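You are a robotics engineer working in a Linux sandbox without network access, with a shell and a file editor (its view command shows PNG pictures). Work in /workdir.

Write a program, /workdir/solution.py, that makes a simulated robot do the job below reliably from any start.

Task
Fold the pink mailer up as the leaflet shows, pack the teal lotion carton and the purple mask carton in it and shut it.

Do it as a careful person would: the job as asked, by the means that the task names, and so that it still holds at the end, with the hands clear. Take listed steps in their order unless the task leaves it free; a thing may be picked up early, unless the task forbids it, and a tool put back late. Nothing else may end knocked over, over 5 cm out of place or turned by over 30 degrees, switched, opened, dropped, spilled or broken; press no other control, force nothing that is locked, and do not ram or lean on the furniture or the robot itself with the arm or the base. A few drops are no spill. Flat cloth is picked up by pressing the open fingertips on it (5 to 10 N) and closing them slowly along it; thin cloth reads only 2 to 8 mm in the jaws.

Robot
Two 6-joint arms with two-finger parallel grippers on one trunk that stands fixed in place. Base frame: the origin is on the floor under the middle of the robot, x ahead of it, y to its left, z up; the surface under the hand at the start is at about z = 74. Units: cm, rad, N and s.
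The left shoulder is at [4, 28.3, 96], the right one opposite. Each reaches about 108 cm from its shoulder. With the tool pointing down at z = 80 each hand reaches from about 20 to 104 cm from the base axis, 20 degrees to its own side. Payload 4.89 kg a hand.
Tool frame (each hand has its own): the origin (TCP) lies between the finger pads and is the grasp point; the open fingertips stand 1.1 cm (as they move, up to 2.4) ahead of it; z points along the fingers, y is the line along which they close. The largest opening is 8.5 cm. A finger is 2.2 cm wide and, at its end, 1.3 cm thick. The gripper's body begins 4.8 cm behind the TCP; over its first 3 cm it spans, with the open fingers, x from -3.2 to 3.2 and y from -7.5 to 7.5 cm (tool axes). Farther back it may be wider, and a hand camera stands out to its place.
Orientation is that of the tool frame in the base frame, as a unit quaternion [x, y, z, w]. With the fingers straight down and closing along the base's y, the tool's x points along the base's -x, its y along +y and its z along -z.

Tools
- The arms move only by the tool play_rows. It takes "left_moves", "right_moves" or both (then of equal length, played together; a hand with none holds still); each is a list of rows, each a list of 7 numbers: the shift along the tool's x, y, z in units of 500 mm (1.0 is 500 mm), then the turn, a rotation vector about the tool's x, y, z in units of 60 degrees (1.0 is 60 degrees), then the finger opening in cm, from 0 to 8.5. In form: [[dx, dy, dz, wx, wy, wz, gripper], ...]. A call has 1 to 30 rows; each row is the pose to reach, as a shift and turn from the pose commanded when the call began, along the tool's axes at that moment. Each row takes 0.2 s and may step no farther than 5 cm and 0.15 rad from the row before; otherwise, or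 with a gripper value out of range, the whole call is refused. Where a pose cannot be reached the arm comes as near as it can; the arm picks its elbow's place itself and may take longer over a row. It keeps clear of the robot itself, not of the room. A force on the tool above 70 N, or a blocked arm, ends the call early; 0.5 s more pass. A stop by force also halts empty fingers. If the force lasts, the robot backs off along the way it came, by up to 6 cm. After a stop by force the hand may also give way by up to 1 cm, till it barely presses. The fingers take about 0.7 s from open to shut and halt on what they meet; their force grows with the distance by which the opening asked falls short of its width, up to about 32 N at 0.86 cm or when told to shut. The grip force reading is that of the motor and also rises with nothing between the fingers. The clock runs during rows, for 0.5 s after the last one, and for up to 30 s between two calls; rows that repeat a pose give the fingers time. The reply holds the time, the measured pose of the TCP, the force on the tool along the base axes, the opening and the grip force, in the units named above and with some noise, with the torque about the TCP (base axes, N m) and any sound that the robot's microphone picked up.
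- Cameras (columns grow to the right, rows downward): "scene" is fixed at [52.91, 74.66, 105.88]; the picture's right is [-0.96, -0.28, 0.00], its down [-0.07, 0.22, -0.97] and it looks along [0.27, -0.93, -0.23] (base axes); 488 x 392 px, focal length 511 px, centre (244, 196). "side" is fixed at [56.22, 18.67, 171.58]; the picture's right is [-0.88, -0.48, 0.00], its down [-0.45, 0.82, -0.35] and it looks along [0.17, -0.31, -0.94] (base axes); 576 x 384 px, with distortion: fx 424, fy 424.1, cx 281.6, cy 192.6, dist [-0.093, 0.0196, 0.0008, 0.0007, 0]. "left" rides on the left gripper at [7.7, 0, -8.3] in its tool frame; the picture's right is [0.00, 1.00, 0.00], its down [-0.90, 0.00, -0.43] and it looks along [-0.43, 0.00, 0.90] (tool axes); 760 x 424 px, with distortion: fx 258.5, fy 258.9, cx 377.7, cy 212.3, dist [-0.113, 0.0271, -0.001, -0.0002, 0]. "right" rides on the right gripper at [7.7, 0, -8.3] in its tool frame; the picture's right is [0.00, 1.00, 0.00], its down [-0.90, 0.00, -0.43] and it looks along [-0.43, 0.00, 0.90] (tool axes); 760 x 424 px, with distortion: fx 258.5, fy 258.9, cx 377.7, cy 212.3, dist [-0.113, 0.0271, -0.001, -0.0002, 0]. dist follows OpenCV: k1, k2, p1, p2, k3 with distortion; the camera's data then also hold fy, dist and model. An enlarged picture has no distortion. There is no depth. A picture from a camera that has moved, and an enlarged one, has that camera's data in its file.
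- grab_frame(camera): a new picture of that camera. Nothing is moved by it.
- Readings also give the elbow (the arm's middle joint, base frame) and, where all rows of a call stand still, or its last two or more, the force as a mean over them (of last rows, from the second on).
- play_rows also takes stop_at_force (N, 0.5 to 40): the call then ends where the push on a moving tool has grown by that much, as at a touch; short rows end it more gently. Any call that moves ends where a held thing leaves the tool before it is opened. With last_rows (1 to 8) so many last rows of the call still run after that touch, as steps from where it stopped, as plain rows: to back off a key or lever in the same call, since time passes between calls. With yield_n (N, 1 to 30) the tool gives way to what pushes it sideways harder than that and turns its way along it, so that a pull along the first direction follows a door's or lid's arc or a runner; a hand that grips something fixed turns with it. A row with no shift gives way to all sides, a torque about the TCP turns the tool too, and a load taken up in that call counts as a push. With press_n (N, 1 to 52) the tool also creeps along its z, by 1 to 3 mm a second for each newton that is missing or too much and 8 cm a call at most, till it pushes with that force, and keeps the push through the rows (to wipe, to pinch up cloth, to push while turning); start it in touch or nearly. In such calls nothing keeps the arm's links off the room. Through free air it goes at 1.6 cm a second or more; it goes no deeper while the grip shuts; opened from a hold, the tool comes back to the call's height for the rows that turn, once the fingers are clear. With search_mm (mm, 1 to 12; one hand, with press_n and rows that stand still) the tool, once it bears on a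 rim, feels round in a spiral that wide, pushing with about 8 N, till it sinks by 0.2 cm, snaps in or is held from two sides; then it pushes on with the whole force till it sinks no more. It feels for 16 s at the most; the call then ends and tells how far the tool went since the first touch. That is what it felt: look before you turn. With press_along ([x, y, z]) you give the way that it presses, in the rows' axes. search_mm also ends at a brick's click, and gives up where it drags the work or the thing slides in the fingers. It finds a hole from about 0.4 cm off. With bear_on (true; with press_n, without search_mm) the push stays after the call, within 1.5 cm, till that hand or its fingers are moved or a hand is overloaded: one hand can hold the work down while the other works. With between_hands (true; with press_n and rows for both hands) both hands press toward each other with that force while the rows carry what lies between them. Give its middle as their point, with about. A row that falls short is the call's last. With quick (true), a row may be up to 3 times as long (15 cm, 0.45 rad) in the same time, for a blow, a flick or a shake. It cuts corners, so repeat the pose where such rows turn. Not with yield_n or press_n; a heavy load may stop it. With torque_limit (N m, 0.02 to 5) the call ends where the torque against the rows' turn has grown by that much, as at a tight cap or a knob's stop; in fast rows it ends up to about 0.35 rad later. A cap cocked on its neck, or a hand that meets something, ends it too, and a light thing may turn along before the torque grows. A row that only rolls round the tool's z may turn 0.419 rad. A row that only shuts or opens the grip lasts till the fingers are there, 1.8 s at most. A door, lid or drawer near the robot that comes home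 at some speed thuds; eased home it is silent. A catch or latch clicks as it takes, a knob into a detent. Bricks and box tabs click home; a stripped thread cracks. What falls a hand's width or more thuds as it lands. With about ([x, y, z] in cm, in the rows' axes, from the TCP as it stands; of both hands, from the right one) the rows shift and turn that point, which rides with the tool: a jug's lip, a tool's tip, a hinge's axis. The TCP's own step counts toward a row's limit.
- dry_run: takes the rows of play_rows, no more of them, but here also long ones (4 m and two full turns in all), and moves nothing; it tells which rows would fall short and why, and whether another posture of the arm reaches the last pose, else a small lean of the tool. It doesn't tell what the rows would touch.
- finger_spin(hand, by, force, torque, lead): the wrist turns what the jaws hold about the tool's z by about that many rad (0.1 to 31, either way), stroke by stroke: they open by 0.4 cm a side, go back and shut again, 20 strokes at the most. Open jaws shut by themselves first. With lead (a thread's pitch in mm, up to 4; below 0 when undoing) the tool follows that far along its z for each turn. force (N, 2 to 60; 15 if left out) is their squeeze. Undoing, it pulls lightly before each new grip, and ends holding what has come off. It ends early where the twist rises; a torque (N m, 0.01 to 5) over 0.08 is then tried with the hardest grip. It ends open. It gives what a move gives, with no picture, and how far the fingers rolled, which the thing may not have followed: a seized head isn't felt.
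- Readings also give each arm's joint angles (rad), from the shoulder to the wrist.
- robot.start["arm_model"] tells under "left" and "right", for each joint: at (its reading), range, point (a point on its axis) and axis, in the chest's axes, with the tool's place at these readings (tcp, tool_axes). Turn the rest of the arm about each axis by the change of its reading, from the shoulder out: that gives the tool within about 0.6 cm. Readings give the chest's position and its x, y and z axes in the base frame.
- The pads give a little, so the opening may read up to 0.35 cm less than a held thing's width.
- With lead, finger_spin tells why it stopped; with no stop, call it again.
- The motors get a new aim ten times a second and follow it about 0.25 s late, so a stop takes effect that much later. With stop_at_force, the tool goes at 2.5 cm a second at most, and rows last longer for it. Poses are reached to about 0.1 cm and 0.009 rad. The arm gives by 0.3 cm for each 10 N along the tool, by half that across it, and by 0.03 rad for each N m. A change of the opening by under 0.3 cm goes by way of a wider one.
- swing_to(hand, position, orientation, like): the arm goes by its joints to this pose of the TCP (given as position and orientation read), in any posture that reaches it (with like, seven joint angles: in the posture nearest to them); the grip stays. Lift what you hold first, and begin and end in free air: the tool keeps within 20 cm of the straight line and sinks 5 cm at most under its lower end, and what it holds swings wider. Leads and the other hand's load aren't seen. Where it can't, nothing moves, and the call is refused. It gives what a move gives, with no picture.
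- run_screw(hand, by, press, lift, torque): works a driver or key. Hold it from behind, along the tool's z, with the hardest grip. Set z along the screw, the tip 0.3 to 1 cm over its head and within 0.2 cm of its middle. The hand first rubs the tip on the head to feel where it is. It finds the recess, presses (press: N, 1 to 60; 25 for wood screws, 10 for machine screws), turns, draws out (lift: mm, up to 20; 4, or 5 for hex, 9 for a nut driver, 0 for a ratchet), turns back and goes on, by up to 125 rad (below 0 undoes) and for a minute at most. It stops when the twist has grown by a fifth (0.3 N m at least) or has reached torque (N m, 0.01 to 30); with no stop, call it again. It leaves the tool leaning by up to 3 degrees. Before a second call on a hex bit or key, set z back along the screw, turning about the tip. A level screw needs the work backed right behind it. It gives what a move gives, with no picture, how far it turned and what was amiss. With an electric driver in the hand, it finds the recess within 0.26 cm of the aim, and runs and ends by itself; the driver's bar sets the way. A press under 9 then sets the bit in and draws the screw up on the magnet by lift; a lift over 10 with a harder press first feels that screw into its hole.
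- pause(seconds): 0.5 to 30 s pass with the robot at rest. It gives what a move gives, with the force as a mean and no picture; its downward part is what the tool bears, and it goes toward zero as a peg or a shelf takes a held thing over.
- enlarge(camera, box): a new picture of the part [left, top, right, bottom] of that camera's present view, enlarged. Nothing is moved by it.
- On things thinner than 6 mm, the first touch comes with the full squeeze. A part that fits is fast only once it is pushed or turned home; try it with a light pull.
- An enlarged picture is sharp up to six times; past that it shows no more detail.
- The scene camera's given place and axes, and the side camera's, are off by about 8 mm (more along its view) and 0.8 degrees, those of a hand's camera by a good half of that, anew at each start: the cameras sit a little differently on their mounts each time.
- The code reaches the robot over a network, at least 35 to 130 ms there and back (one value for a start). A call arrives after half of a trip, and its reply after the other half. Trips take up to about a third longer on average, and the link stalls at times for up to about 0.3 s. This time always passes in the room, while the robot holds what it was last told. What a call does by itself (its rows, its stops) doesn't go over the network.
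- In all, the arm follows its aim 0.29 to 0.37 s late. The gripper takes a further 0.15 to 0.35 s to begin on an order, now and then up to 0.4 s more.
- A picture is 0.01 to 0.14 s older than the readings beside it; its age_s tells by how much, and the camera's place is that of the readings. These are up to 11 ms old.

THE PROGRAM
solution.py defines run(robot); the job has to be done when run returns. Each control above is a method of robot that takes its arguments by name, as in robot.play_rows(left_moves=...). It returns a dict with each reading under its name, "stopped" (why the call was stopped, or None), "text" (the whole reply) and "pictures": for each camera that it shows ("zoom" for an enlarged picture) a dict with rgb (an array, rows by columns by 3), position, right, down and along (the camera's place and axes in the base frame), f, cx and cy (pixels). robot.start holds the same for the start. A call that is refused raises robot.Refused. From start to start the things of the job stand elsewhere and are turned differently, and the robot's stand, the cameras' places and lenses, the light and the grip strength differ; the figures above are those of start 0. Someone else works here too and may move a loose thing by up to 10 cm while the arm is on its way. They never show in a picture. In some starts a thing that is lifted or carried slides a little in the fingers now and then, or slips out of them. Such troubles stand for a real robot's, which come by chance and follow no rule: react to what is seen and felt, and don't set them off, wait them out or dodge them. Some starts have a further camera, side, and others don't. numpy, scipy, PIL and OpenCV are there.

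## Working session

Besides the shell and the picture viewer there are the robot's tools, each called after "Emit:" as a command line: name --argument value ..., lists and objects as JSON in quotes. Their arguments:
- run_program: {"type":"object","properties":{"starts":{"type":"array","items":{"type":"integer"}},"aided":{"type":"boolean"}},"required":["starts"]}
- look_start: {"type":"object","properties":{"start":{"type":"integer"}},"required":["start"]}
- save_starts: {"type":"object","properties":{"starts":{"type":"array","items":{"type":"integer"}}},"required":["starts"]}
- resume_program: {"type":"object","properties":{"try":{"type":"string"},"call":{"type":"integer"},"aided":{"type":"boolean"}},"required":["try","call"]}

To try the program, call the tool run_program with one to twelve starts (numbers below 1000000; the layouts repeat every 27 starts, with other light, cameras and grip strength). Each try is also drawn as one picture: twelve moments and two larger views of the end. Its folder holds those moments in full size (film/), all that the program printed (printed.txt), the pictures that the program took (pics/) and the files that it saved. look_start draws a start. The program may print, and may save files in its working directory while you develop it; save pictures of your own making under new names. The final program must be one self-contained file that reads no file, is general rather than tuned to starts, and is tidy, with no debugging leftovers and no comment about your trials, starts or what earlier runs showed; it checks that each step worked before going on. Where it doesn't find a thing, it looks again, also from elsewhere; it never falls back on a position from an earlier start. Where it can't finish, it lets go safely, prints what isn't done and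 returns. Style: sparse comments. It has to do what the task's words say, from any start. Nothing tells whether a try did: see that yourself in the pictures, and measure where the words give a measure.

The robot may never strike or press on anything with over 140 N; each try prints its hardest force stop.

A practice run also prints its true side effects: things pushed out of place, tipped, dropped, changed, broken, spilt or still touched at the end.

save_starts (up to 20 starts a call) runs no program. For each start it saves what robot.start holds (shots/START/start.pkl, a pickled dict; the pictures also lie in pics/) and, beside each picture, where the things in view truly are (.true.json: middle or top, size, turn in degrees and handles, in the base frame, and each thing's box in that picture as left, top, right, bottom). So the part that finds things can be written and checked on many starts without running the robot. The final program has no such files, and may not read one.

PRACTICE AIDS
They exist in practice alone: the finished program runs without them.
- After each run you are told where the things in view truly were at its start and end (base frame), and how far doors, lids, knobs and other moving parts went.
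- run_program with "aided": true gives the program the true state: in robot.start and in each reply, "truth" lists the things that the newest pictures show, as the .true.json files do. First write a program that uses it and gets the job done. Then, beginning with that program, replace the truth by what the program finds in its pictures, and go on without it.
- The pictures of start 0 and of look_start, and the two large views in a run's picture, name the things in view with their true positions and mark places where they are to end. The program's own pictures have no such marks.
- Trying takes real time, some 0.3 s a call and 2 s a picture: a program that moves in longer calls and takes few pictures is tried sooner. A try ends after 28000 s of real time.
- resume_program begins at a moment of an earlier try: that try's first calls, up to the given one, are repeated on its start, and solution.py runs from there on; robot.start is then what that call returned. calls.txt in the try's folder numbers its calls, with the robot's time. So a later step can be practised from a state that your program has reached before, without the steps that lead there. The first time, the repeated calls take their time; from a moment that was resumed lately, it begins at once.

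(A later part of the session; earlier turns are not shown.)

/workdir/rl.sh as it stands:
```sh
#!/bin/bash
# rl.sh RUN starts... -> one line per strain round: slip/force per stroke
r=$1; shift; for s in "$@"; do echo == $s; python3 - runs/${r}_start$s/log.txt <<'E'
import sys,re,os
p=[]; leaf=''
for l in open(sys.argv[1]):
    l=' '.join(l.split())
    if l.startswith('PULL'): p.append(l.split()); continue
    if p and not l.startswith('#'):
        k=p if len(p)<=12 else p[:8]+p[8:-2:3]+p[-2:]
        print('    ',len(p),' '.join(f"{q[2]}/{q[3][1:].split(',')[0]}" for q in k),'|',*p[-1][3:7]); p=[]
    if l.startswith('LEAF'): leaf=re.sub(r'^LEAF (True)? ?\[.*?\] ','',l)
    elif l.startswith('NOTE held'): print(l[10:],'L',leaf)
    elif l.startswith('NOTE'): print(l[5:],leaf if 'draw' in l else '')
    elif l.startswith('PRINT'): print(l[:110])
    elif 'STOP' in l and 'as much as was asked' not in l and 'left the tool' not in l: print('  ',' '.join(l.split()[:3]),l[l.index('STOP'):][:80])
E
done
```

```bash
cd /workdir && ./rl.sh 069 95 99 75 102 94 121 | cut -c1-190
```

```text
== 95
draw right inner 1.8 [0. 0.] [99.44 12.46] -98.6 [0.3 3.9]
draw right inner 0.1 [0.03 0.04] [95.70 10.68] -99.2 [0.2 5. ]
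draw right inner -3.2 [0.03 0.04] [92.19 8.77] -98.3 [0.1 5.2]
left t 71 [66. 17.] [ 2.5 -0.5] skew 15 [-1.8 32.1] str 56 L [97.16 6.89] -99.1 [-0.2 5.5]
regrip 
soft 
     15 -3:0.3/17 -3:0.8/27 -3:1.4/32 -3:1.9/35 -3:2.2/37 -3:2.5/38 -3:2.9/37 -11:3.4/36 -19:4.1/36 -20:5.5/44 -20:7.0/42 -14:7.2/51 | P51,59,1,18 g0.61 M-2.1 A-7,-2
left t 115 [54. 22.] [-3.3 -0.3] skew -18 [-0.2 36.7] str 56 L [87.72 6.11] -132.1 [2.2 0.5]
regrip 
soft 
     11 8:-0.2/25 9:0.3/32 9:0.7/36 9:1.0/39 9:1.1/42 17:1.0/45 9:1.4/41 1:2.9/27 -0:3.3/34 8:3.2/51 -0:4.1/41 | P41,46,6,16 g1.88 M-0.1 A-5,-0
left t 154 [52. 20.] [ 0.9 -0.1] skew -21 [-0.1 36.9] str 38 L [89.38 10.01] -131.9 [3.2 0.2]
soft 
     10 8:0.0/22 12:0.3/32 12:0.6/34 20:0.4/41 12:0.9/29 4:1.9/21 3:2.4/29 11:2.2/39 3:2.9/28 11:2.8/39 | P39,44,5,16 g0.40 M-1.5 A-7,-1
left t 184 [51. 21.] [ 0.5 -0.3] skew -23 [-0.1 37. ] str 38 L [89.46 11.16] -134.2 [4.7 0.1]
soft 
     11 8:0.2/20 13:0.5/32 13:0.7/33 13:1.0/34 21:0.7/43 13:1.2/30 5:2.0/24 4:2.2/34 12:1.8/43 4:2.5/27 12:2.4/39 | P39,42,6,17 g0.32 M-1.5 A-6,-1
left t 215 [51. 22.] [-0.2 -0.6] skew -27 [-0.1 36.9] str 38 L [91.15 12.40] -137.4 [6.3 0.3]
soft 
     11 8:0.1/21 15:0.4/32 15:0.7/32 15:1.0/33 23:0.6/43 15:1.2/30 7:1.8/28 6:1.9/34 14:1.7/41 6:2.5/26 14:2.4/38 | P38,36,5,17 g0.30 M-1.5 A-4,-1
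left t 246 [51. 22.] [-0.5 -1. ] skew -30 [-0.1 37.1] str 38 L [92.57 13.56] -139.8 [7.1 0.1]
soft 
     10 8:0.1/21 16:0.2/35 18:0.3/35 26:0.1/42 18:0.5/32 10:1.1/27 9:1.3/34 17:0.9/44 9:1.4/31 17:1.0/44 | P44,42,5,22 g0.33 M-1.8 A-4,-2
left t 277 [52. 23.] [-0.8 -1.2] skew -26 [-0.3 36.5] str 38 L [91.77 14.18] -136.2 [7. 0.8]
regrip 
soft 
   #478 t288 strain:1087 STOP stopped in row 11 (right hand): the force on the tool passed its limit at 7
PRINT free the blank from the leaflet: a move was stopped: stopped in row 11 (right hand): the force on the to
left t 314 [55. 24.] [ 1.8 -0.5] skew -29 [ 2.3 33.6] str 38 L [94.30 17.21] -140.1 [9.9 4.1]
soft 
     17 8:0.5/14 16:1.0/24 17:1.7/25 17:2.2/29 17:2.4/33 25:2.3/40 33:2.5/35 41:2.8/33 42:3.3/30 34:3.9/42 14:4.1/36 22:4.3/34 28:4.5/35 | P35,36,-5,15 g0.37 M0.9 A2,-1
left t 355 [52. 25.] [ 0.9 -0.2] skew 23 [ 0.1 37. ] str 38 L [86.76 19.46] -87.3 [6.5 0.2]
soft 
     24 -8:0.0/22 -11:0.5/29 -11:0.8/32 -11:1.0/34 -19:0.9/40 -27:0.9/39 -35:1.0/35 -42:1.3/34 -34:1.7/31 -10:2.0/37 -18:1.8/42 -42:1.6/37 -18:2.3/35 -2:2.5/36 -10:2.4/40 | P40,41,-5,13 g0.3
left t 406 [48. 26.] [ 3.4 -0.1] skew 32 [ 0.2 36.9] str 38 L [82.36 20.41] -80.9 [5.7 0.3]
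regrip 
soft 
     24 -8:0.3/18 -16:0.8/28 -23:1.2/29 -23:1.7/30 -23:1.9/33 -31:1.7/41 -39:1.8/37 -47:2.0/35 -54:1.9/39 -30:2.9/32 -22:3.6/39 -46:3.5/39 -38:4.1/29 -22:5.0/31 -14:5.4/31 | P31,32,-11,21 g0
left t 462 [44. 32.] [ 0.1 -0.2] skew 38 [ 0.3 36.8] str 38 L [76.87 22.17] -74.8 [4.5 0.5]
soft 
     11 -8:0.3/17 -16:0.7/29 -24:0.9/34 -27:1.0/36 -35:1.1/36 -27:1.6/30 -19:2.2/28 -18:2.5/33 -26:2.2/41 -18:2.6/33 -26:2.3/42 | P42,41,-7,18 g0.49 M1.7 A6,-1
left t 494 [44. 33.] [ 1. -0.4] skew 37 [ 0.3 36.8] str 38 L [77.76 23.06] -77.2 [4.3 0.4]
regrip 
soft 
     17 -8:0.4/16 -16:0.9/26 -24:1.2/31 -28:1.5/33 -28:1.8/33 -28:2.1/33 -28:2.3/35 -36:2.3/37 -44:2.7/33 -51:3.0/32 -27:4.3/31 -19:4.9/29 -27:4.8/37 | P37,40,-9,20 g0.34 M1.2 A5,-1
left t 540 [42. 37.] [ 0.6 -0.6] skew 38 [ 0.2 36.8] str 38 L [75.36 25.89] -76.5 [4.3 0.4]
soft 
     11 -8:0.4/17 -16:0.8/27 -24:1.1/32 -27:1.3/35 -35:1.3/36 -27:2.0/28 -19:2.4/29 -18:2.7/32 -26:2.6/40 -18:2.9/33 -26:2.8/40 | P40,39,-6,16 g0.41 M2.1 A5,-1
left t 572 [42. 38.] [ 1.3 -0.6] skew 35 [ 0.3 36.8] str 38 L [75.18 26.61] -80.9 [3.8 0.4]
regrip 
soft 
== 99
draw left inner 9.4 [0. 0.] [98.67 -3.05] -87.7 [14.4 2.4]
draw left inner -1.8 [0.01 0.01] [87.27 -2.88] -85.5 [13.5 2.2]
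left t 62 [ 56. -13.] [ 2.3 -0.2] skew 18 [-2.6 34.2] str 56 L [89.45 -2.49] -87.2 [14.8 3.3]
regrip 
soft 
     9 -4:0.3/18 -4:0.5/33 -4:0.6/40 -12:0.1/52 -4:0.5/43 -1:0.7/47 -9:0.7/52 -1:1.0/51 -9:1.0/55 | P55,55,-5,14 g0.34 M2.3 A4,-1
left t 94 [ 56. -10.] [-0.9 -0.5] skew 12 [-2.7 34.3] str 56 L [90.50 -1.38] -91.6 [14.7 3.1]
soft 
     12 0:0.3/18 0:0.5/31 0:0.7/40 -8:0.5/46 0:0.8/43 5:1.0/49 -3:1.0/51 -11:0.8/58 -3:1.0/53 5:1.4/51 -3:1.4/54 -9:1.2/60 | P60,59,-6,6 g0.46 M2.5 A8,-2
left t 122 [ 55. -10.] [-0.8 -0.6] skew 6 [-2.6 34.4] str 56 L [90.63 -0.86] -96.2 [14.8 2.9]
soft 
     13 0:0.3/18 0:0.5/32 0:0.6/41 -8:0.4/46 -16:0.4/49 -18:0.4/48 -10:0.9/41 -2:0.8/51 -10:1.0/50 -2:1.1/61 -4:1.2/56 | P56,54,5,5 g0.49 M-2.2 A-7,-2
left t 154 [55. -9.] [-0.9 -0.6] skew -2 [ 1.2 34.6] str 56 L [93.43 -2.58] -107.0 [18.6 2.6]
regrip 
lever 
     8 0:0.2/20 0:0.4/34 0:0.4/42 0:0.6/46 0:0.6/55 0:0.7/59 0:0.9/62 0:1.2/61 | P61,46,-2,20 g0.29 M-0.0 A2,26
left t 206 [ 56. -13.] [ 2.4 -0.5] skew -1 [ 1.3 34.5] str 56 L [94.79 -2.27] -105.2 [18.6 2.6]
lever 
     8 0:0.2/20 0:0.3/35 0:0.4/42 0:0.4/50 0:0.5/56 0:0.6/60 0:0.7/62 0:1.1/60 | P60,45,-2,21 g0.33 M0.0 A2,28
left t 248 [ 56. -13.] [ 2.6 -0.6] skew 0 [ 1.3 34.8] str 56 L [95.02 -2.05] -104.5 [18.7 2.2]
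lever 
     8 0:0.2/18 0:0.5/32 0:0.5/40 0:0.6/46 0:0.7/53 0:0.8/59 0:1.0/62 0:1.2/62 | P62,48,-0,20 g0.25 M-0.0 A1,25
left t 290 [ 56. -13.] [ 2.9 -0.6] skew 0 [ 1.3 35. ] str 56 L [95.33 -2.01] -104.7 [18.8 2.1]
lever 
     8 0:0.2/19 0:0.4/34 0:0.5/40 0:0.6/46 0:0.7/53 0:0.8/60 0:0.9/62 0:1.1/61 | P61,46,-2,20 g0.33 M-0.1 A2,26
left t 332 [ 56. -13.] [ 3. -0.6] skew 0 [-2.7 35.1] str 56 L [95.37 -1.99] -104.5 [14.8 2. ]
lever 
     8 0:0.1/20 0:0.3/36 0:0.4/42 0:0.5/49 0:0.6/55 0:0.7/60 0:0.7/64 0:1.0/61 | P61,45,-2,18 g0.26 M-0.0 A1,26
left t 374 [ 56. -13.] [ 3. -0.7] skew 1 [-2.7 35.2] str 56 L [95.37 -1.89] -103.7 [14.9 1.9]
lever 
     8 0:0.1/20 0:0.3/36 0:0.4/42 0:0.5/49 0:0.6/55 0:0.7/60 0:0.8/63 0:1.0/60 | P60,47,-4,15 g0.33 M0.1 A1,25
left t 416 [ 56. -13.] [ 2.9 -0.7] skew 3 [-2.9 35.5] str 56 L [95.15 -1.75] -101.6 [14.8 1.7]
lever 
     8 0:0.1/20 0:0.3/35 0:0.5/40 0:0.5/48 0:0.6/54 0:0.8/59 0:0.9/62 0:1.1/60 | P60,47,-6,11 g0.29 M-0.0 A3,25
left t 457 [ 56. -13.] [ 2.9 -0.7] skew 4 [-2.8 35.5] str 56 L [94.77 -1.59] -100.0 [14.9 1.7]
regrip 
soft 
     14 0:0.2/19 0:0.4/33 0:0.5/41 -8:0.4/45 0:0.6/45 8:0.6/51 11:0.6/49 3:0.8/42 -5:0.7/44 -9:0.8/42 -1:0.7/47 -3:0.8/45 | P45,44,3,3 g0.60 M-0.9 A-3,-1
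left t 495 [57. -8.] [-2.1 -0.8] skew -1 [ 1.3 35.2] str 46 L [95.84 -1.89] -105.1 [19. 1.9]
regrip 
lever 
   #303 t523 strain:1096 STOP stopped in row 3 (right hand): the force on the tool passed its limit at 70
     7 0:0.2/20 0:0.4/34 0:0.4/41 0:0.5/48 0:0.6/54 0:0.8/57 0:0.9/62 | P62,48,-1,19 g0.29 M0.0 A1,21
left t 529 [ 56. -13.] [ 2.5 -0.3] skew -3 [ 1.2 34.6] str 46 L [96.34 -2.58] -108.0 [18.8 2.5]
lever 
     7 0:0.1/21 0:0.3/36 0:0.3/43 0:0.4/50 0:0.4/57 0:0.7/61 0:0.8/63 | P63,47,0,21 g0.30 M-0.0 A1,25
left t 570 [ 56. -13.] [ 2.7 -0.3] skew -4 [ 1.2 34.6] str 46 L [96.83 -2.67] -109.7 [18.9 2.7]
PRINT Stopped: the blank is stuck fast in the leaflet's stand. Not done: fold the back wall up, fold the front
== 75
draw left inner 8.2 [0. 0.] [102.84 -11.67] -97.7 [12.4 0.1]
   #32 t56 slide:1271 STOP stopped in row 6 (right hand): the force on the tool passed its limit at 70
   #34 t59 slide:1271 STOP stopped in row 3 (right hand): the force on the tool passed its limit at 70
draw left inner 2.8 [ 0.05 -0.03] [97.09 -11.07] -93.0 [12.4 0.2]
   #47 t79 slide:1271 STOP stopped in row 3 (right hand): the force on the tool passed its limit at 70
   #49 t82 slide:1271 STOP stopped in row 5 (right hand): the force on the tool passed its limit at 70
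   #51 t84 slide:1271 STOP stopped in row 3 (right hand): the force on the tool passed its limit at 70
   #53 t87 slide:1271 STOP stopped in row 3 (right hand): the force on the tool passed its limit at 70
   #55 t90 slide:1271 STOP stopped in row 6 (left hand): the force on the tool passed its limit at 70 
   #56 t91 slide:1270 STOP stopped in row 1 (right hand): the force on the tool passed its limit at 70
draw left inner 0.8 [ 0.06 -0.04] [95.20 -11.02] -90.4 [12.3 0. ]
draw left inner -2.4 [ 0.08 -0. ] [91.86 -11.60] -89.8 [ 5.4 -0. ]
left t 142 [ 61. -11.] [2. 0.1] skew 30 [-4.4 36.7] str 56 L [95.59 -12.29] -89.4 [11.3 0.4]
regrip 
soft 
     3 -8:0.1/21 -14:2.4/1 -14:3.5/1 | P1,0,-1,2 g0.31 M0.0 A0,1
left t 164 [59. -7.] [-1.8 0.1] skew 27 None str 56 L [96.79 -12.18] -92.4 None
PRINT lock the left side wall: the inner wall has not rolled in
PRINT Stopped: could not lock the left side wall. Not done: lock the left side wall, lock the right side wall,
== 102
PRINT move the purple mask carton aside: the purple mask carton is not in the fingers
draw left inner 8.1 [0. 0.] [102.58 -11.54] -98.5 [12.5 0.2]
   #28 t51 slide:1271 STOP stopped in row 3 (right hand): the force on the tool passed its limit at 70
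   #30 t54 slide:1271 STOP stopped in row 5 (right hand): the force on the tool passed its limit at 70
   #31 t55 slide:1270 STOP stopped in row 3 (right hand): the force on the tool passed its limit at 70
   #32 t56 slide:1270 STOP stopped in row 4 (right hand): the force on the tool passed its limit at 70
   #34 t59 slide:1271 STOP stopped in row 4 (right hand): the force on the tool passed its limit at 70
   #36 t62 slide:1271 STOP stopped in row 3 (right hand): the force on the tool passed its limit at 70
draw left inner 6.8 [ 0.05 -0.05] [100.90 -11.73] -93.1 [12.4 0.2]
   #47 t77 slide:1271 STOP stopped in row 4 (right hand): the force on the tool passed its limit at 70
   #49 t80 slide:1271 STOP stopped in row 5 (right hand): the force on the tool passed its limit at 70
   #50 t81 slide:1270 STOP stopped in row 3 (right hand): the force on the tool passed its limit at 70
   #52 t84 slide:1271 STOP stopped in row 3 (right hand): the force on the tool passed its limit at 70
   #53 t85 slide:1270 STOP stopped in row 2 (right hand): the force on the tool passed its limit at 70
draw left inner 0.8 [ 0.07 -0.06] [95.18 -10.93] -89.5 [12.1 0. ]
   #66 t106 slide:1271 STOP stopped in row 6 (right hand): the force on the tool passed its limit at 70
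   #68 t109 slide:1271 STOP stopped in row 3 (right hand): the force on the tool passed its limit at 70
   #70 t112 slide:1271 STOP stopped in row 4 (right hand): the force on the tool passed its limit at 70
   #72 t114 slide:1271 STOP stopped in row 3 (left hand): the force on the tool passed its limit at 70 
draw left inner -2.6 [ 0.09 -0.01] [91.60 -11.21] -88.5 [11.2 0.1]
left t 146 [ 61. -11.] [ 1.8 -0.3] skew 30 [-4.4 36.7] str 56 L [95.85 -11.89] -88.7 [10.9 0.5]
regrip 
soft 
     4 -8:0.1/21 -14:0.6/30 -14:3.2/1 -14:4.3/2 | P2,0,0,2 g0.31 M0.1 A0,1
left t 169 [58. -6.] [-1.8 -0.3] skew 20 None str 56 L [98.19 -11.91] -98.7 None
PRINT lock the left side wall: the inner wall has not rolled in
PRINT lock the left side wall: the inner wall has not rolled in
PRINT lock the left side wall: the inner wall has not rolled in
PRINT Stopped: could not lock the left side wall. Not done: lock the left side wall, lock the right side wall,
== 94
draw front 16.3 [0. 0.] [97.32 9.95] -89.9 [16.9 5.2]
draw front -0.3 [ 0.01 -0.01] [81.79 7.16] -99.5 [16.8 5.4]
left t 63 [56. -0.] [ 4.4 -0. ] skew 34 [-5.9 24.7] str 56 L [83.46 6.49] -99.8 [16.8 5.8]
regrip 
soft 
     8 -8:-0.2/25 -13:-0.3/42 -21:-0.7/49 -13:-0.0/38 -10:0.4/43 -18:0.1/56 -10:0.7/46 -18:0.5/59 | P59,62,-2,15 g0.45 M2.3 A6,-1
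left t 94 [59. 4.] [-1.3 -0. ] skew 32 [-5.9 24.7] str 56 L [83.87 6.65] -102.2 [16.8 5.9]
hard 
   #71 t126 strain:1096 STOP stopped in row 3 (right hand): the force on the tool passed its limit at 72
     10 -4:0.0/22 -8:0.1/39 -11:-0.0/48 -11:0.1/54 -11:0.3/58 -15:0.5/64 -11:1.1/57 -8:1.1/62 -12:1.1/62 -16:0.8/67 | P67,53,-4,19 g0.31 M0.0 A4,26
left t 133 [59. 4.] [-1.9 0. ] skew 29 [-6.1 25.1] str 56 L [84.76 6.43] -104.6 [17. 5.6]
hard 
     45 -4:0.2/19 -8:0.4/34 -8:0.4/42 -8:0.5/48 -8:0.5/56 -8:0.6/60 -12:0.9/60 -8:1.1/60 -5:1.2/60 -17:0.9/64 -11:1.4/59 -9:1.5/64 -19:1.4/61 -7:1.7/59 -13:1.6/61 -15:1.5/59 -5:1.7/64 -17:1.
left t 216 [59. 4.] [-1.2 -0. ] skew 21 [-5.1 28.1] str 56 L [89.63 5.29] -112.4 [19.1 3.6]
hard 
     32 -2:-0.1/23 -2:0.1/29 -2:0.2/34 -2:0.4/40 -2:0.5/46 -2:0.5/54 -2:0.5/61 -6:0.8/62 -10:1.4/52 -3:2.0/47 -7:1.5/64 -3:2.1/55 -7:2.1/57 -11:2.1/65 -7:2.7/58 -3:2.9/57 -7:3.0/58 -11:2.6/6
left t 304 [59. 4.] [-1.1 -0.2] skew 8 [-5.1 28.7] str 56 L [93.59 2.10] -125.3 [18.4 3. ]
regrip 
hard 
     28 2:0.3/18 2:0.5/31 2:0.6/39 2:0.7/45 2:0.8/51 2:1.1/55 2:1.0/63 2:1.1/62 6:1.6/56 2:1.8/62 4:2.1/63 8:2.2/58 6:2.5/56 2:2.3/64 4:2.4/65 2:2.5/61 | P61,55,-2,11 g0.33 M0.5 A-2,26
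left t 397 [61. 6.] [-3.7 -0.3] skew 9 [-5.1 29.3] str 56 L [94.02 1.39] -124.8 [17.9 2.4]
hard 
     27 1:0.3/18 1:0.3/35 1:0.4/42 1:0.5/49 1:0.7/53 1:0.7/60 1:1.0/61 5:1.4/57 8:1.3/63 5:1.8/58 1:1.8/65 4:2.3/60 8:2.3/63 5:2.6/58 4:2.7/60 1:2.4/67 | P67,57,-3,13 g0.32 M0.1 A0,25
   #273 t485 strain:1117 STOP stopped in row 7 (left hand): the force on the tool passed its limit at 70 
PRINT free the blank from the leaflet: a move was stopped: stopped in row 7 (left hand): the force on the tool
left t 511 [63. 3.] [-3.5 -0.1] skew 10 [-5.3 30.6] str 56 L [97.07 0.43] -119.4 [18.1 1. ]
soft 
     8 0:0.4/16 0:0.5/32 0:0.7/39 -0:0.8/42 7:0.8/48 -0:0.9/50 7:1.0/54 -0:1.2/52 | P52,54,1,9 g0.30 M-0.8 A1,-2
left t 534 [62. 4.] [-3.5 -0.1] skew 8 [-5.3 30. ] str 56 L [96.05 0.94] -121.7 [17.8 1.6]
hard 
     27 2:0.1/20 2:0.4/34 2:0.5/40 2:0.6/47 2:0.7/53 2:0.8/59 2:0.9/62 6:1.2/59 9:1.3/61 6:1.5/61 2:1.7/64 5:2.0/64 9:2.0/62 6:2.2/58 5:2.3/60 2:2.0/66 | P66,57,-6,12 g0.30 M0.4 A2,25
left t 626 [62. 4.] [-3.5 -0.2] skew 11 [-5.4 31.3] str 56 L [96.40 1.16] -117.8 [17.9 0.3]
hard 
     23 0:0.1/20 0:0.4/34 0:0.4/42 0:0.4/49 0:0.6/55 0:0.6/60 -1:0.8/60 3:1.0/59 6:1.1/59 3:1.3/61 -1:1.3/63 2:1.5/64 6:1.7/58 2:5.8/1 -1:6.9/1 | P1,10,-1,1 g0.27 M0.0 A1,27
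left t 699 [62. 4.] [-3.4 -0.2] skew 19 None str 56 L [99.67 -2.21] -110.5 None
   #441 t788 slide:1271 STOP stopped in row 21 (left hand): the force on the tool passed its limit at 70
== 121
draw front 16.3 [0. 0.] [97.32 9.84] -89.9 [16.9 5.1]
draw front -0.8 [ 0.01 -0.01] [81.38 6.94] -99.2 [16.8 5.2]
PRINT free the blank from the leaflet: the card is not between the fingers
draw front 4.6 [-0.02 -0.01] [87.09 3.74] -98.7 [16.9 5.6]
draw front -1.3 [ 0.05 -0.01] [80.97 3.51] -99.5 [16.9 5.5]
left t 126 [56. -5.] [ 5. -0.1] skew 33 [-6.1 24.8] str 56 L [84.31 3.25] -99.7 [16.8 5.8]
regrip 
soft 
     8 -8:0.1/21 -12:0.3/35 -20:-0.0/40 -12:0.4/26 -9:0.6/27 -17:0.0/41 -9:0.4/25 -17:-0.0/36 | P36,33,-1,11 g0.64 M1.5 A3,-0
left t 156 [60. 0.] [-1.7 -0.2] skew 30 [-5.9 24.6] str 30 L [85.06 2.81] -102.9 [16.8 6.1]
hard 
     21 -4:0.1/21 -8:0.2/37 -9:0.3/43 -9:0.5/46 -13:0.5/50 -9:1.0/43 -6:1.2/40 -10:0.9/53 -6:1.4/43 -10:1.2/47 -6:1.8/38 -10:1.5/46 -10:1.6/45 -14:1.3/49 | P49,38,-2,15 g1.06 M1.9 A-2,25
left t 244 [60. 0.] [-0.7 -0.1] skew 24 [-5.8 25.5] str 30 L [88.39 2.69] -109.8 [17.4 5.6]
hard 
     13 -1:0.2/19 -1:0.5/32 -1:0.6/38 -1:0.8/44 -5:0.9/48 -9:1.1/46 -5:1.3/43 -1:1.4/47 2:1.3/49 -10:1.2/48 -14:1.3/46 | P46,39,1,11 g1.59 M1.5 A-1,28
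left t 287 [60. 0.] [-0.2 -0.3] skew 18 [-5.7 24.9] str 30 L [89.86 1.60] -116.9 [17.2 6.4]
regrip 
hard 
     36 -2:0.2/20 -2:0.4/34 -2:0.6/38 -2:0.8/43 -6:1.0/45 -8:0.9/47 -4:1.1/45 0:1.3/43 1:1.4/42 -8:1.0/49 1:1.3/49 -8:1.3/47 1:1.6/44 -8:1.4/48 1:1.8/44 -8:1.5/48 1:1.9/42 -7:1.8/44 -8:1.8/4
left t 415 [63. 2.] [-3.2 -0.4] skew 12 [-4.3 26.4] str 30 L [92.99 0.64] -122.0 [19.4 5.4]
hard 
     25 0:0.5/15 0:0.6/30 0:0.7/37 0:0.8/44 -2:0.9/47 2:1.3/42 4:1.4/46 -0:1.2/52 -2:1.1/50 -0:1.3/53 4:1.7/45 2:1.9/39 -2:1.4/50 -0:1.6/45 -2:1.5/46 | P46,39,-6,11 g0.70 M1.1 A3,27
left t 468 [63. 2.] [-3. -0.5] skew 12 [-4.3 26.3] str 30 L [93.06 0.89] -121.7 [19.2 5.4]
hard 
   #283 t518 strain:1096 STOP stopped in row 3 (left hand): the force on the tool passed its limit at 70 
     24 0:0.5/14 0:0.6/31 0:0.6/39 0:0.8/44 -2:0.9/47 2:1.3/41 5:1.5/45 1:1.4/50 -2:1.4/49 1:1.4/54 5:2.0/39 2:1.9/41 -2:1.6/48 5:2.0/42 1:2.1/40 | P40,37,-3,11 g0.49 M-0.3 A0,29
left t 525 [63. 2.] [-2.7 -0.3] skew 2 [-5.4 28.2] str 30 L [98.37 0.01] -130.2 [19.5 3.5]
regrip 
lever 
     5 0:0.1/21 0:0.1/39 0:0.0/47 0:0.0/48 0:0.2/47 | P47,19,1,12 g0.32 M0.1 A-4,27
left t 572 [58. -4.] [ 4.9 -0.2] skew 1 [-5.4 27.6] str 30 L [97.50 -1.14] -131.4 [18.8 4.1]
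lever 
     5 0:0.1/20 0:0.1/39 0:-0.0/48 0:0.1/47 0:0.2/46 | P46,17,1,12 g0.27 M0.1 A-5,24
left t 612 [58. -4.] [ 4.9 -0.4] skew 1 [-5.4 27.5] str 30 L [97.44 -1.54] -131.8 [18.6 4.1]
lever 
     4 0:0.1/21 0:-0.2/44 0:-0.2/47 0:-0.1/46 | P46,15,2,11 g0.30 M0.1 A-5,26
left t 649 [58. -4.] [ 4.8 -0.3] skew 1 [-5.4 27.5] str 30 L [97.38 -1.61] -131.8 [18.6 4.1]
lever 
     5 0:0.2/20 0:0.2/38 0:0.1/46 0:0.1/48 0:0.2/48 | P48,17,1,11 g0.33 M0.1 A-6,25
left t 688 [58. -4.] [ 4.8 -0.5] skew 1 [-5.4 27.5] str 30 L [97.43 -1.96] -132.2 [18.5 4.2]
lever 
     6 0:-0.1/24 0:-0.2/33 0:-0.3/43 0:-0.4/49 0:-0.2/46 0:-0.2/47 | P47,15,-1,13 g0.25 M0.1 A-5,25
left t 728 [58. -4.] [ 4.7 -0.5] skew 1 [-5.4 27.5] str 30 L [97.35 -2.11] -132.1 [18.5 4.2]
lever 
     6 0:0.2/19 0:0.4/34 0:0.4/42 0:0.4/48 0:0.4/47 0:0.5/47 | P47,16,3,10 g0.32 M0.1 A-8,25
left t 769 [58. -4.] [ 4.7 -0.7] skew 1 [-5.4 27.5] str 30 L [97.38 -2.73] -132.7 [18.4 4.2]
PRINT Stopped: the blank is stuck fast in the leaflet's stand. Not done: fold the back wall up, fold the front
```

```bash
cd /workdir && for s in 75 102; do echo == $s; awk '/=== step 5/{f=1} f' runs/069_start$s/log.txt | grep "roll_side\|lift:\|SEE\|TRUE\|PRINT" | sed 's/F=8[0-9] B=[0-9]* //; s/rfe=[0-9]* //; s/rbe=[0-9]* //; s/rt=1 //; s/ri=1 //' | cut -c1-190 | head -32; done; grep -h flatten runs/069_start75/log.txt | cut -c1-170
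```

```text
== 75
  SEE True n1 q[0.9] 0.2s [67.57 0.10] -95.0 lfe=85 lbe=95 li=15 
   TRUE [67.3, 0.3, 74.2] -95 t0 lfe=72 lbe=90 lt=3 li=14
#307 t620 lift:1494 l[69.1 26.9 77.4] lF[ 0. -1. -0.]g0.00 rF[-1. -1. 13.]g0.27 | [67.3, 0.3, 74.2] -95 t0 L=1 lfe=90 lbe=90 lt=3 li=14   
#308 t622 lift:1495 r[61.4 -3.8 80. ] lF[-0.  0. -1.]g0.00 rF[ 0. -0. -1.]g0.27 | [67.1, 0.1, 75.9] -95 t8 L=1 lfe=90 ro=4 rt=2 lt=3 li=14   
#309 t624 lift:1496 l[68.4 21.6 77.4] lF[ 0. -0. -1.]g0.00 rF[0. 0. 0.]g0.27 | [67.1, 0.1, 75.9] -95 t8 L=1 lfe=90 lbe=90 ro=4 lo=1 rt=2 lt=4 li=23   
#310 t626 lift:1497 r[61.5 -3.1 78.5] lF[ 0.  0. -1.]g0.00 rF[-3.  2. 18.]g0.27 | [67.2, 0.3, 74.2] -95 t0 L=1 lfe=90 lbe=90 lo=7 lt=8 li=40   
#311 t628 lift:1498 r[61.5 -3.1 78.5] lF[0. 0. 0.]g0.00 rF[-1.  1. 16.]g0.27 | [67.2, 0.3, 74.2] -95 t0 L=1 lfe=90 lbe=90 lo=5 lt=8 li=41   
#312 t632 lift:1499 l[67.6 13.2 84.2] lF[ 2. -2.  0.]g5.53 rF[-1. -1. 16.]g0.27 | [67.2, 0.3, 74.2] -95 t0 lfe=90 lbe=90 lo=59 lt=12 li=61 lw=1   
#313 t635 roll_side:1508 l[67.4  9.5 84. ] lF[-0.  0.  1.]g5.53 rF[-1.  1. 16.]g0.27 | [67.2, 0.3, 74.1] -95 t0 L=1 lfe=90 lbe=90 lo=70 lt=14 li=70 lw=1   
#314 t638 roll_side:1508 l[67.5  8.1 81.4] lF[ 4. 11.  7.]g5.40 rF[-3. -2. 15.]g0.27 | [67.2, 0.2, 74.1] -95 t0 L=1 lfe=129 lbe=115 lo=92 lt=34 li=68 lw=1   
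#315 t640 roll_side:1508 l[67.4  8.  81.2] lF[-2.  8. 42.]g5.19 rF[-1. -3. 16.]g0.27 | [67.2, 0.1, 74.1] -95 t0 L=1 lfe=134 lbe=121 lo=92 lt=38 li=76 lw=1   
#316 t642 roll_side:1511 l[67.4  7.8 81.4] lF[-4. -0. 52.]g5.19 rF[-1. -3. 16.]g0.27 | [67.2, 0.1, 74.1] -95 t0 L=1 lfe=130 lbe=120 lo=92 lt=34 li=81 lw=1   
#317 t643 roll_side:1511 l[67.4  7.8 81.5] lF[-3. -8. 50.]g5.19 rF[-3. -2. 15.]g0.31 | [67.2, 0.1, 74.1] -95 t0 L=1 lfe=125 lbe=119 lo=92 lt=28 li=89 lw=1   
#318 t644 roll_side:1511 l[67.5  8.  81.4] lF[ -1. -12.  45.]g5.27 rF[-4. -2. 15.]g0.31 | [67.2, 0.1, 74.1] -95 t0 L=1 lfe=119 lbe=115 lo=92 lt=22 li=99 lw=1   
#319 t646 roll_side:1512 l[67.5  8.1 81.3] lF[  1. -10.  43.]g5.27 rF[-4. -2. 15.]g0.31 | [67.2, 0.2, 74.1] -95 t0 L=1 lfe=114 lbe=112 lo=92 lt=19 li=105 lw=1   
#320 t648 roll_side:1514 l[67.3  7.8 79.9] lF[1. 3. 5.]g4.20 rF[-3. -8. 16.]g0.27 | [67.2, 0.0, 74.1] -95 t0 L=1 lfe=97 lbe=94 lo=91 lt=52 li=91 lw=1   
#321 t650 roll_side:1511 l[67.3  8.  79.6] lF[1. 1. 6.]g3.60 rF[-3. -7. 16.]g0.27 | [67.2, 0.0, 74.1] -95 t0 L=1 lfe=92 lbe=91 lo=90 lt=61 li=106 lw=1   
#322 t651 roll_side:1511 l[67.2  8.3 79.6] lF[ 1. -3.  2.]g3.65 rF[-2. -4. 16.]g0.27 | [67.2, 0.2, 74.2] -95 t0 L=1 lfe=90 lbe=89 lo=90 lt=62 li=112 lw=1   
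#323 t653 roll_side:1511 l[67.2  8.6 79.7] lF[ 0. -4.  1.]g3.57 rF[-1. -1. 15.]g0.30 | [67.2, 0.2, 74.2] -95 t0 L=1 lfe=90 lbe=90 lo=90 lt=62 li=114 lw=1   
#324 t658 roll_side:1512 l[67.2  8.6 79.7] lF[-0. -3.  2.]g3.65 rF[-1. -1. 15.]g0.30 | [67.2, 0.3, 74.1] -95 t0 L=1 lfe=90 lbe=90 lo=90 lt=62 li=117 lw=1   
#325 t660 roll_side:1514 l[67.2  7.9 80.7] lF[-1.  0.  5.]g4.14 rF[-0. -0. 15.]g0.30 | [67.2, 0.3, 74.1] -95 t0 L=1 lfe=89 lbe=89 lo=84 lt=48 li=81 lw=1   
#326 t663 roll_side:1511 l[67.2  8.  80.4] lF[-3. -1.  7.]g3.29 rF[-0.  1. 15.]g0.30 | [67.2, 0.3, 74.1] -95 t0 L=1 lfe=89 lbe=89 lo=87 lt=57 li=90 lw=1   
#327 t664 roll_side:1511 l[67.2  8.2 80.4] lF[ 0. -7.  3.]g3.29 rF[-1.  1. 15.]g0.30 | [67.2, 0.3, 74.1] -95 t0 L=1 lfe=89 lbe=89 lo=88 lt=54 li=99 lw=1   
#328 t666 roll_side:1511 l[67.2  8.4 80.5] lF[-1. -9.  4.]g3.29 rF[ 0.  3. 15.]g0.30 | [67.2, 0.3, 74.1] -94 t0 L=1 lfe=89 lbe=89 lo=88 lt=52 li=102 lw=1   
#329 t667 roll_side:1512 l[67.2  8.4 80.5] lF[-1. -9.  4.]g3.29 rF[ 0.  3. 15.]g0.30 | [67.2, 0.4, 74.1] -94 t0 L=1 lfe=89 lbe=89 lo=88 lt=52 li=103 lw=1   
#330 t669 roll_side:1514 l[67.3  7.8 81.3] lF[-2. -2.  3.]g4.12 rF[-1.  3. 16.]g0.30 | [67.2, 0.3, 74.1] -95 t0 L=1 lfe=89 lbe=88 lo=79 lt=41 li=82 lw=1   
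PRINT lock the left side wall: the inner wall has not rolled in
  SEE True n2 q[0.78, 0.69, 0.74, 0.68, 0.89, 0.82] 1.7s [67.33 0.35] -95.1 L=1 lfe=85 lbe=95 lo=55 lt=52 li=45 
   TRUE [67.2, 0.3, 74.1] -95 t0 lfe=89 lbe=86 lo=52 lt=35 li=69 lw=1
  SEE True n1 q[0.82] 0.3s [67.66 0.01] -95.4 L=1 lfe=85 lbe=95 lo=53 lt=52 li=45 
   TRUE [67.4, 0.2, 74.2] -95 t0 L=1 lfe=89 lbe=86 lo=52 lt=35 li=69 lw=1
#343 t699 roll_side:1504 l[68.  12.2 81.2] lF[0. 0. 1.]g8.10 rF[-1. -2. 15.]g0.28 | [67.4, 0.3, 74.2] -95 t0 lfe=89 lbe=86 lo=52 lt=35 li=69 lw=1   
== 102
  SEE True n1 q[0.92] 0.1s [68.07 -0.74] -86.4 lfe=85 lbe=94 li=17 
   TRUE [67.9, -0.6, 74.2] -86 t0 lfe=72 lbe=90 lt=4 li=14
#314 t613 lift:1494 l[65.3 26.  77.4] lF[-0.  0.  0.]g0.00 rF[-1.  1. 13.]g0.26 | [67.9, -0.6, 74.2] -86 t0 L=1 lfe=90 lbe=90 lt=4 li=14   
#315 t614 lift:1495 r[62.9 -5.6 80.1] lF[0. 0. 0.]g0.00 rF[ 1. -1. -1.]g0.26 | [68.0, -0.7, 75.9] -86 t8 L=1 lfe=90 ro=4 rt=2 lt=4 li=14   
#316 t616 lift:1496 l[65.8 20.5 77.5] lF[0. 1. 0.]g0.00 rF[-1. -0. -0.]g0.26 | [67.9, -0.7, 75.9] -86 t8 L=1 lfe=90 lbe=90 ro=4 lo=1 rt=2 lt=4 li=24   
#317 t617 lift:1497 r[62.9 -4.9 78.5] lF[-1.  0.  1.]g0.00 rF[-2. -0. 13.]g0.29 | [68.0, -0.6, 74.2] -86 t0 L=1 lfe=90 lbe=90 lo=8 lt=8 li=41   
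#318 t619 lift:1498 r[62.9 -4.9 78.5] lF[-0.  0. -0.]g0.00 rF[-4. -1. 16.]g0.29 | [68.0, -0.6, 74.2] -86 t0 L=1 lfe=90 lbe=90 lo=7 lt=8 li=42   
#319 t623 lift:1499 l[66.3 12.2 84.2] lF[-0.  1. -0.]g5.55 rF[-3. -0. 15.]g0.29 | [68.1, -0.6, 74.2] -86 t0 lfe=90 lbe=90 lo=60 lt=12 li=61 lw=1   
#320 t626 roll_side:1508 l[66.6  8.5 84. ] lF[-0.  1.  2.]g5.60 rF[-3. -1. 15.]g0.29 | [68.1, -0.5, 74.1] -86 t0 L=1 lfe=90 lbe=90 lo=46 lt=14 li=88 lw=1   
#321 t629 roll_side:1508 l[66.6  6.7 81.1] lF[2. 2. 5.]g5.58 rF[-2. -1. 17.]g0.28 | [68.1, -0.6, 74.1] -86 t0 L=1 lfe=139 lbe=90 lo=69 lt=14 li=102 lw=1   
#322 t631 roll_side:1508 l[66.7  6.7 79.5] lF[ 0. -1. 12.]g5.24 rF[-1. -0. 15.]g0.28 | [68.1, -0.6, 74.1] -86 t0 L=1 lfe=122 lbe=90 lo=64 lt=13 li=105 lw=1   
#323 t633 roll_side:1511 l[66.7  7.1 79. ] lF[ 3. -1.  8.]g5.38 rF[-2. -0. 15.]g0.28 | [68.1, -0.6, 74.1] -86 t0 L=1 lfe=106 lbe=90 lo=60 lt=13 li=106 lw=1   
#324 t635 roll_side:1511 l[66.6  7.3 79.2] lF[ 2. -1.  7.]g5.11 rF[-1. -0. 16.]g0.28 | [68.1, -0.6, 74.1] -86 t0 L=1 lfe=91 lbe=90 lo=58 lt=13 li=106 lw=1   
#325 t636 roll_side:1511 l[66.6  7.6 79.2] lF[ 2. -3.  7.]g5.11 rF[-0. -0. 15.]g0.28 | [68.1, -0.6, 74.2] -86 t0 L=1 lfe=84 lbe=90 lo=55 lt=13 li=106 lw=1   
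#326 t642 roll_side:1512 l[66.6  7.7 79.2] lF[ 1. -1.  7.]g5.11 rF[-0.  0. 15.]g0.28 | [68.1, -0.5, 74.1] -86 t0 L=1 lfe=84 lbe=90 lo=55 lt=12 li=107 lw=1   
#327 t645 roll_side:1514 l[66.6  6.9 80.2] lF[-3.  4. 10.]g4.59 rF[-1. -1. 16.]g0.28 | [68.1, -0.5, 74.1] -86 t0 L=1 lfe=106 lbe=90 lo=60 lt=12 li=106 lw=1   
#328 t646 roll_side:1511 l[66.6  7.  79.8] lF[ 1. -1. 10.]g4.64 rF[-1. -0. 16.]g0.28 | [68.1, -0.5, 74.1] -86 t0 L=1 lfe=100 lbe=90 lo=59 lt=12 li=107 lw=1   
#329 t648 roll_side:1511 l[66.6  7.2 79.9] lF[ 0. -3.  9.]g4.27 rF[-0. -0. 16.]g0.28 | [68.1, -0.5, 74.1] -86 t0 L=1 lfe=84 lbe=88 lo=55 lt=12 li=107 lw=1   
#330 t650 roll_side:1511 l[66.6  7.5 80. ] lF[-0. -5.  7.]g4.16 rF[ 0. -0. 15.]g0.28 | [68.1, -0.5, 74.1] -86 t0 L=1 lfe=84 lbe=88 lo=52 lt=12 li=108 lw=1   
#331 t656 roll_side:1512 l[66.6  7.6 80. ] lF[-0. -2.  8.]g4.20 rF[-0.  0. 15.]g0.28 | [68.1, -0.5, 74.1] -86 t0 L=1 lfe=84 lbe=88 lo=51 lt=12 li=108 lw=1   
#332 t657 roll_side:1514 l[66.6  7.3 80.3] lF[-2.  0.  4.]g4.51 rF[-1. -1. 15.]g0.28 | [68.1, -0.5, 74.1] -86 t0 L=1 lfe=86 lbe=88 lo=51 lt=11 li=108 lw=1   STOP stopped in row 4 (left hand)
#333 t658 roll_side:1514 l[66.6  6.8 80.4] lF[-1.  2.  4.]g4.51 rF[-1.  0. 15.]g0.28 | [68.1, -0.5, 74.1] -86 t0 L=1 lfe=100 lbe=93 lo=54 lt=11 li=108 lw=1   
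#334 t660 roll_side:1511 l[66.6  7.  80.2] lF[ 1. -2.  7.]g3.55 rF[-1. -0. 16.]g0.28 | [68.1, -0.5, 74.1] -86 t0 L=1 lfe=99 lbe=93 lo=54 lt=11 li=108 lw=1   
#335 t661 roll_side:1511 l[66.6  7.3 80.4] lF[-1. -2.  7.]g3.55 rF[-0. -0. 15.]g0.28 | [68.1, -0.5, 74.1] -86 t0 L=1 lfe=88 lbe=88 lo=51 lt=11 li=109 lw=1   
#336 t663 roll_side:1511 l[66.6  7.6 80.4] lF[-0. -3.  6.]g3.55 rF[ 0. -0. 16.]g0.28 | [68.1, -0.5, 74.1] -86 t0 L=1 lfe=83 lbe=88 lo=49 lt=11 li=109 lw=1   
#337 t669 roll_side:1512 l[66.6  7.6 80.4] lF[-1. -1.  6.]g3.55 rF[ 0.  0. 15.]g0.28 | [68.1, -0.5, 74.1] -86 t0 L=1 lfe=83 lbe=88 lo=48 lt=11 li=109 lw=1   
#338 t671 roll_side:1514 l[66.6  6.8 81.1] lF[-1.  1.  4.]g4.48 rF[-0.  0. 15.]g0.28 | [68.1, -0.5, 74.1] -86 t0 L=1 lfe=98 lbe=94 lo=49 lt=11 li=110 lw=1   
PRINT lock the left side wall: the inner wall has not rolled in
  SEE True n2 q[0.74, 0.66, 0.68, 0.86, 0.72, 0.76] 1.5s [68.13 -0.60] -85.7 L=1 lfe=85 lbe=94 lo=30 lt=70 
   TRUE [68.1, -0.5, 74.1] -86 t0 lfe=82 lbe=90 lo=34 lt=4 li=66 lw=1
  SEE True n1 q[0.93] 0.2s [68.41 -0.81] -86.3 lfe=85 lbe=94 lo=29 lt=70 lw=1 
   TRUE [68.1, -0.5, 74.2] -86 t0 L=1 lfe=82 lbe=90 lo=34 lt=4 li=66 lw=1
#119 t199 flatten:1201 r[ 62.2 -10.1  79.7] lF[ 0. -0.  2.]g0.03 rF[0. 0. 1.]g7.46 | [73.7, -16.9, 74.2] -29 t0 lt=5 li=50   
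#120 t203 flatten:1202 r[60.8 -9.5 75.7] lF[ 0. -1. -0.]g0.03 rF[-2.  1.  9.]g7.60 | [73.4, -16.7, 74.2] -29 t0    
#121 t211 flatten:1203  lF[ 0.  0. -0.]g0.03 rF[-2.  0.  9.]g7.60 | [73.4, -16.7, 74.2] -29 t0    
```

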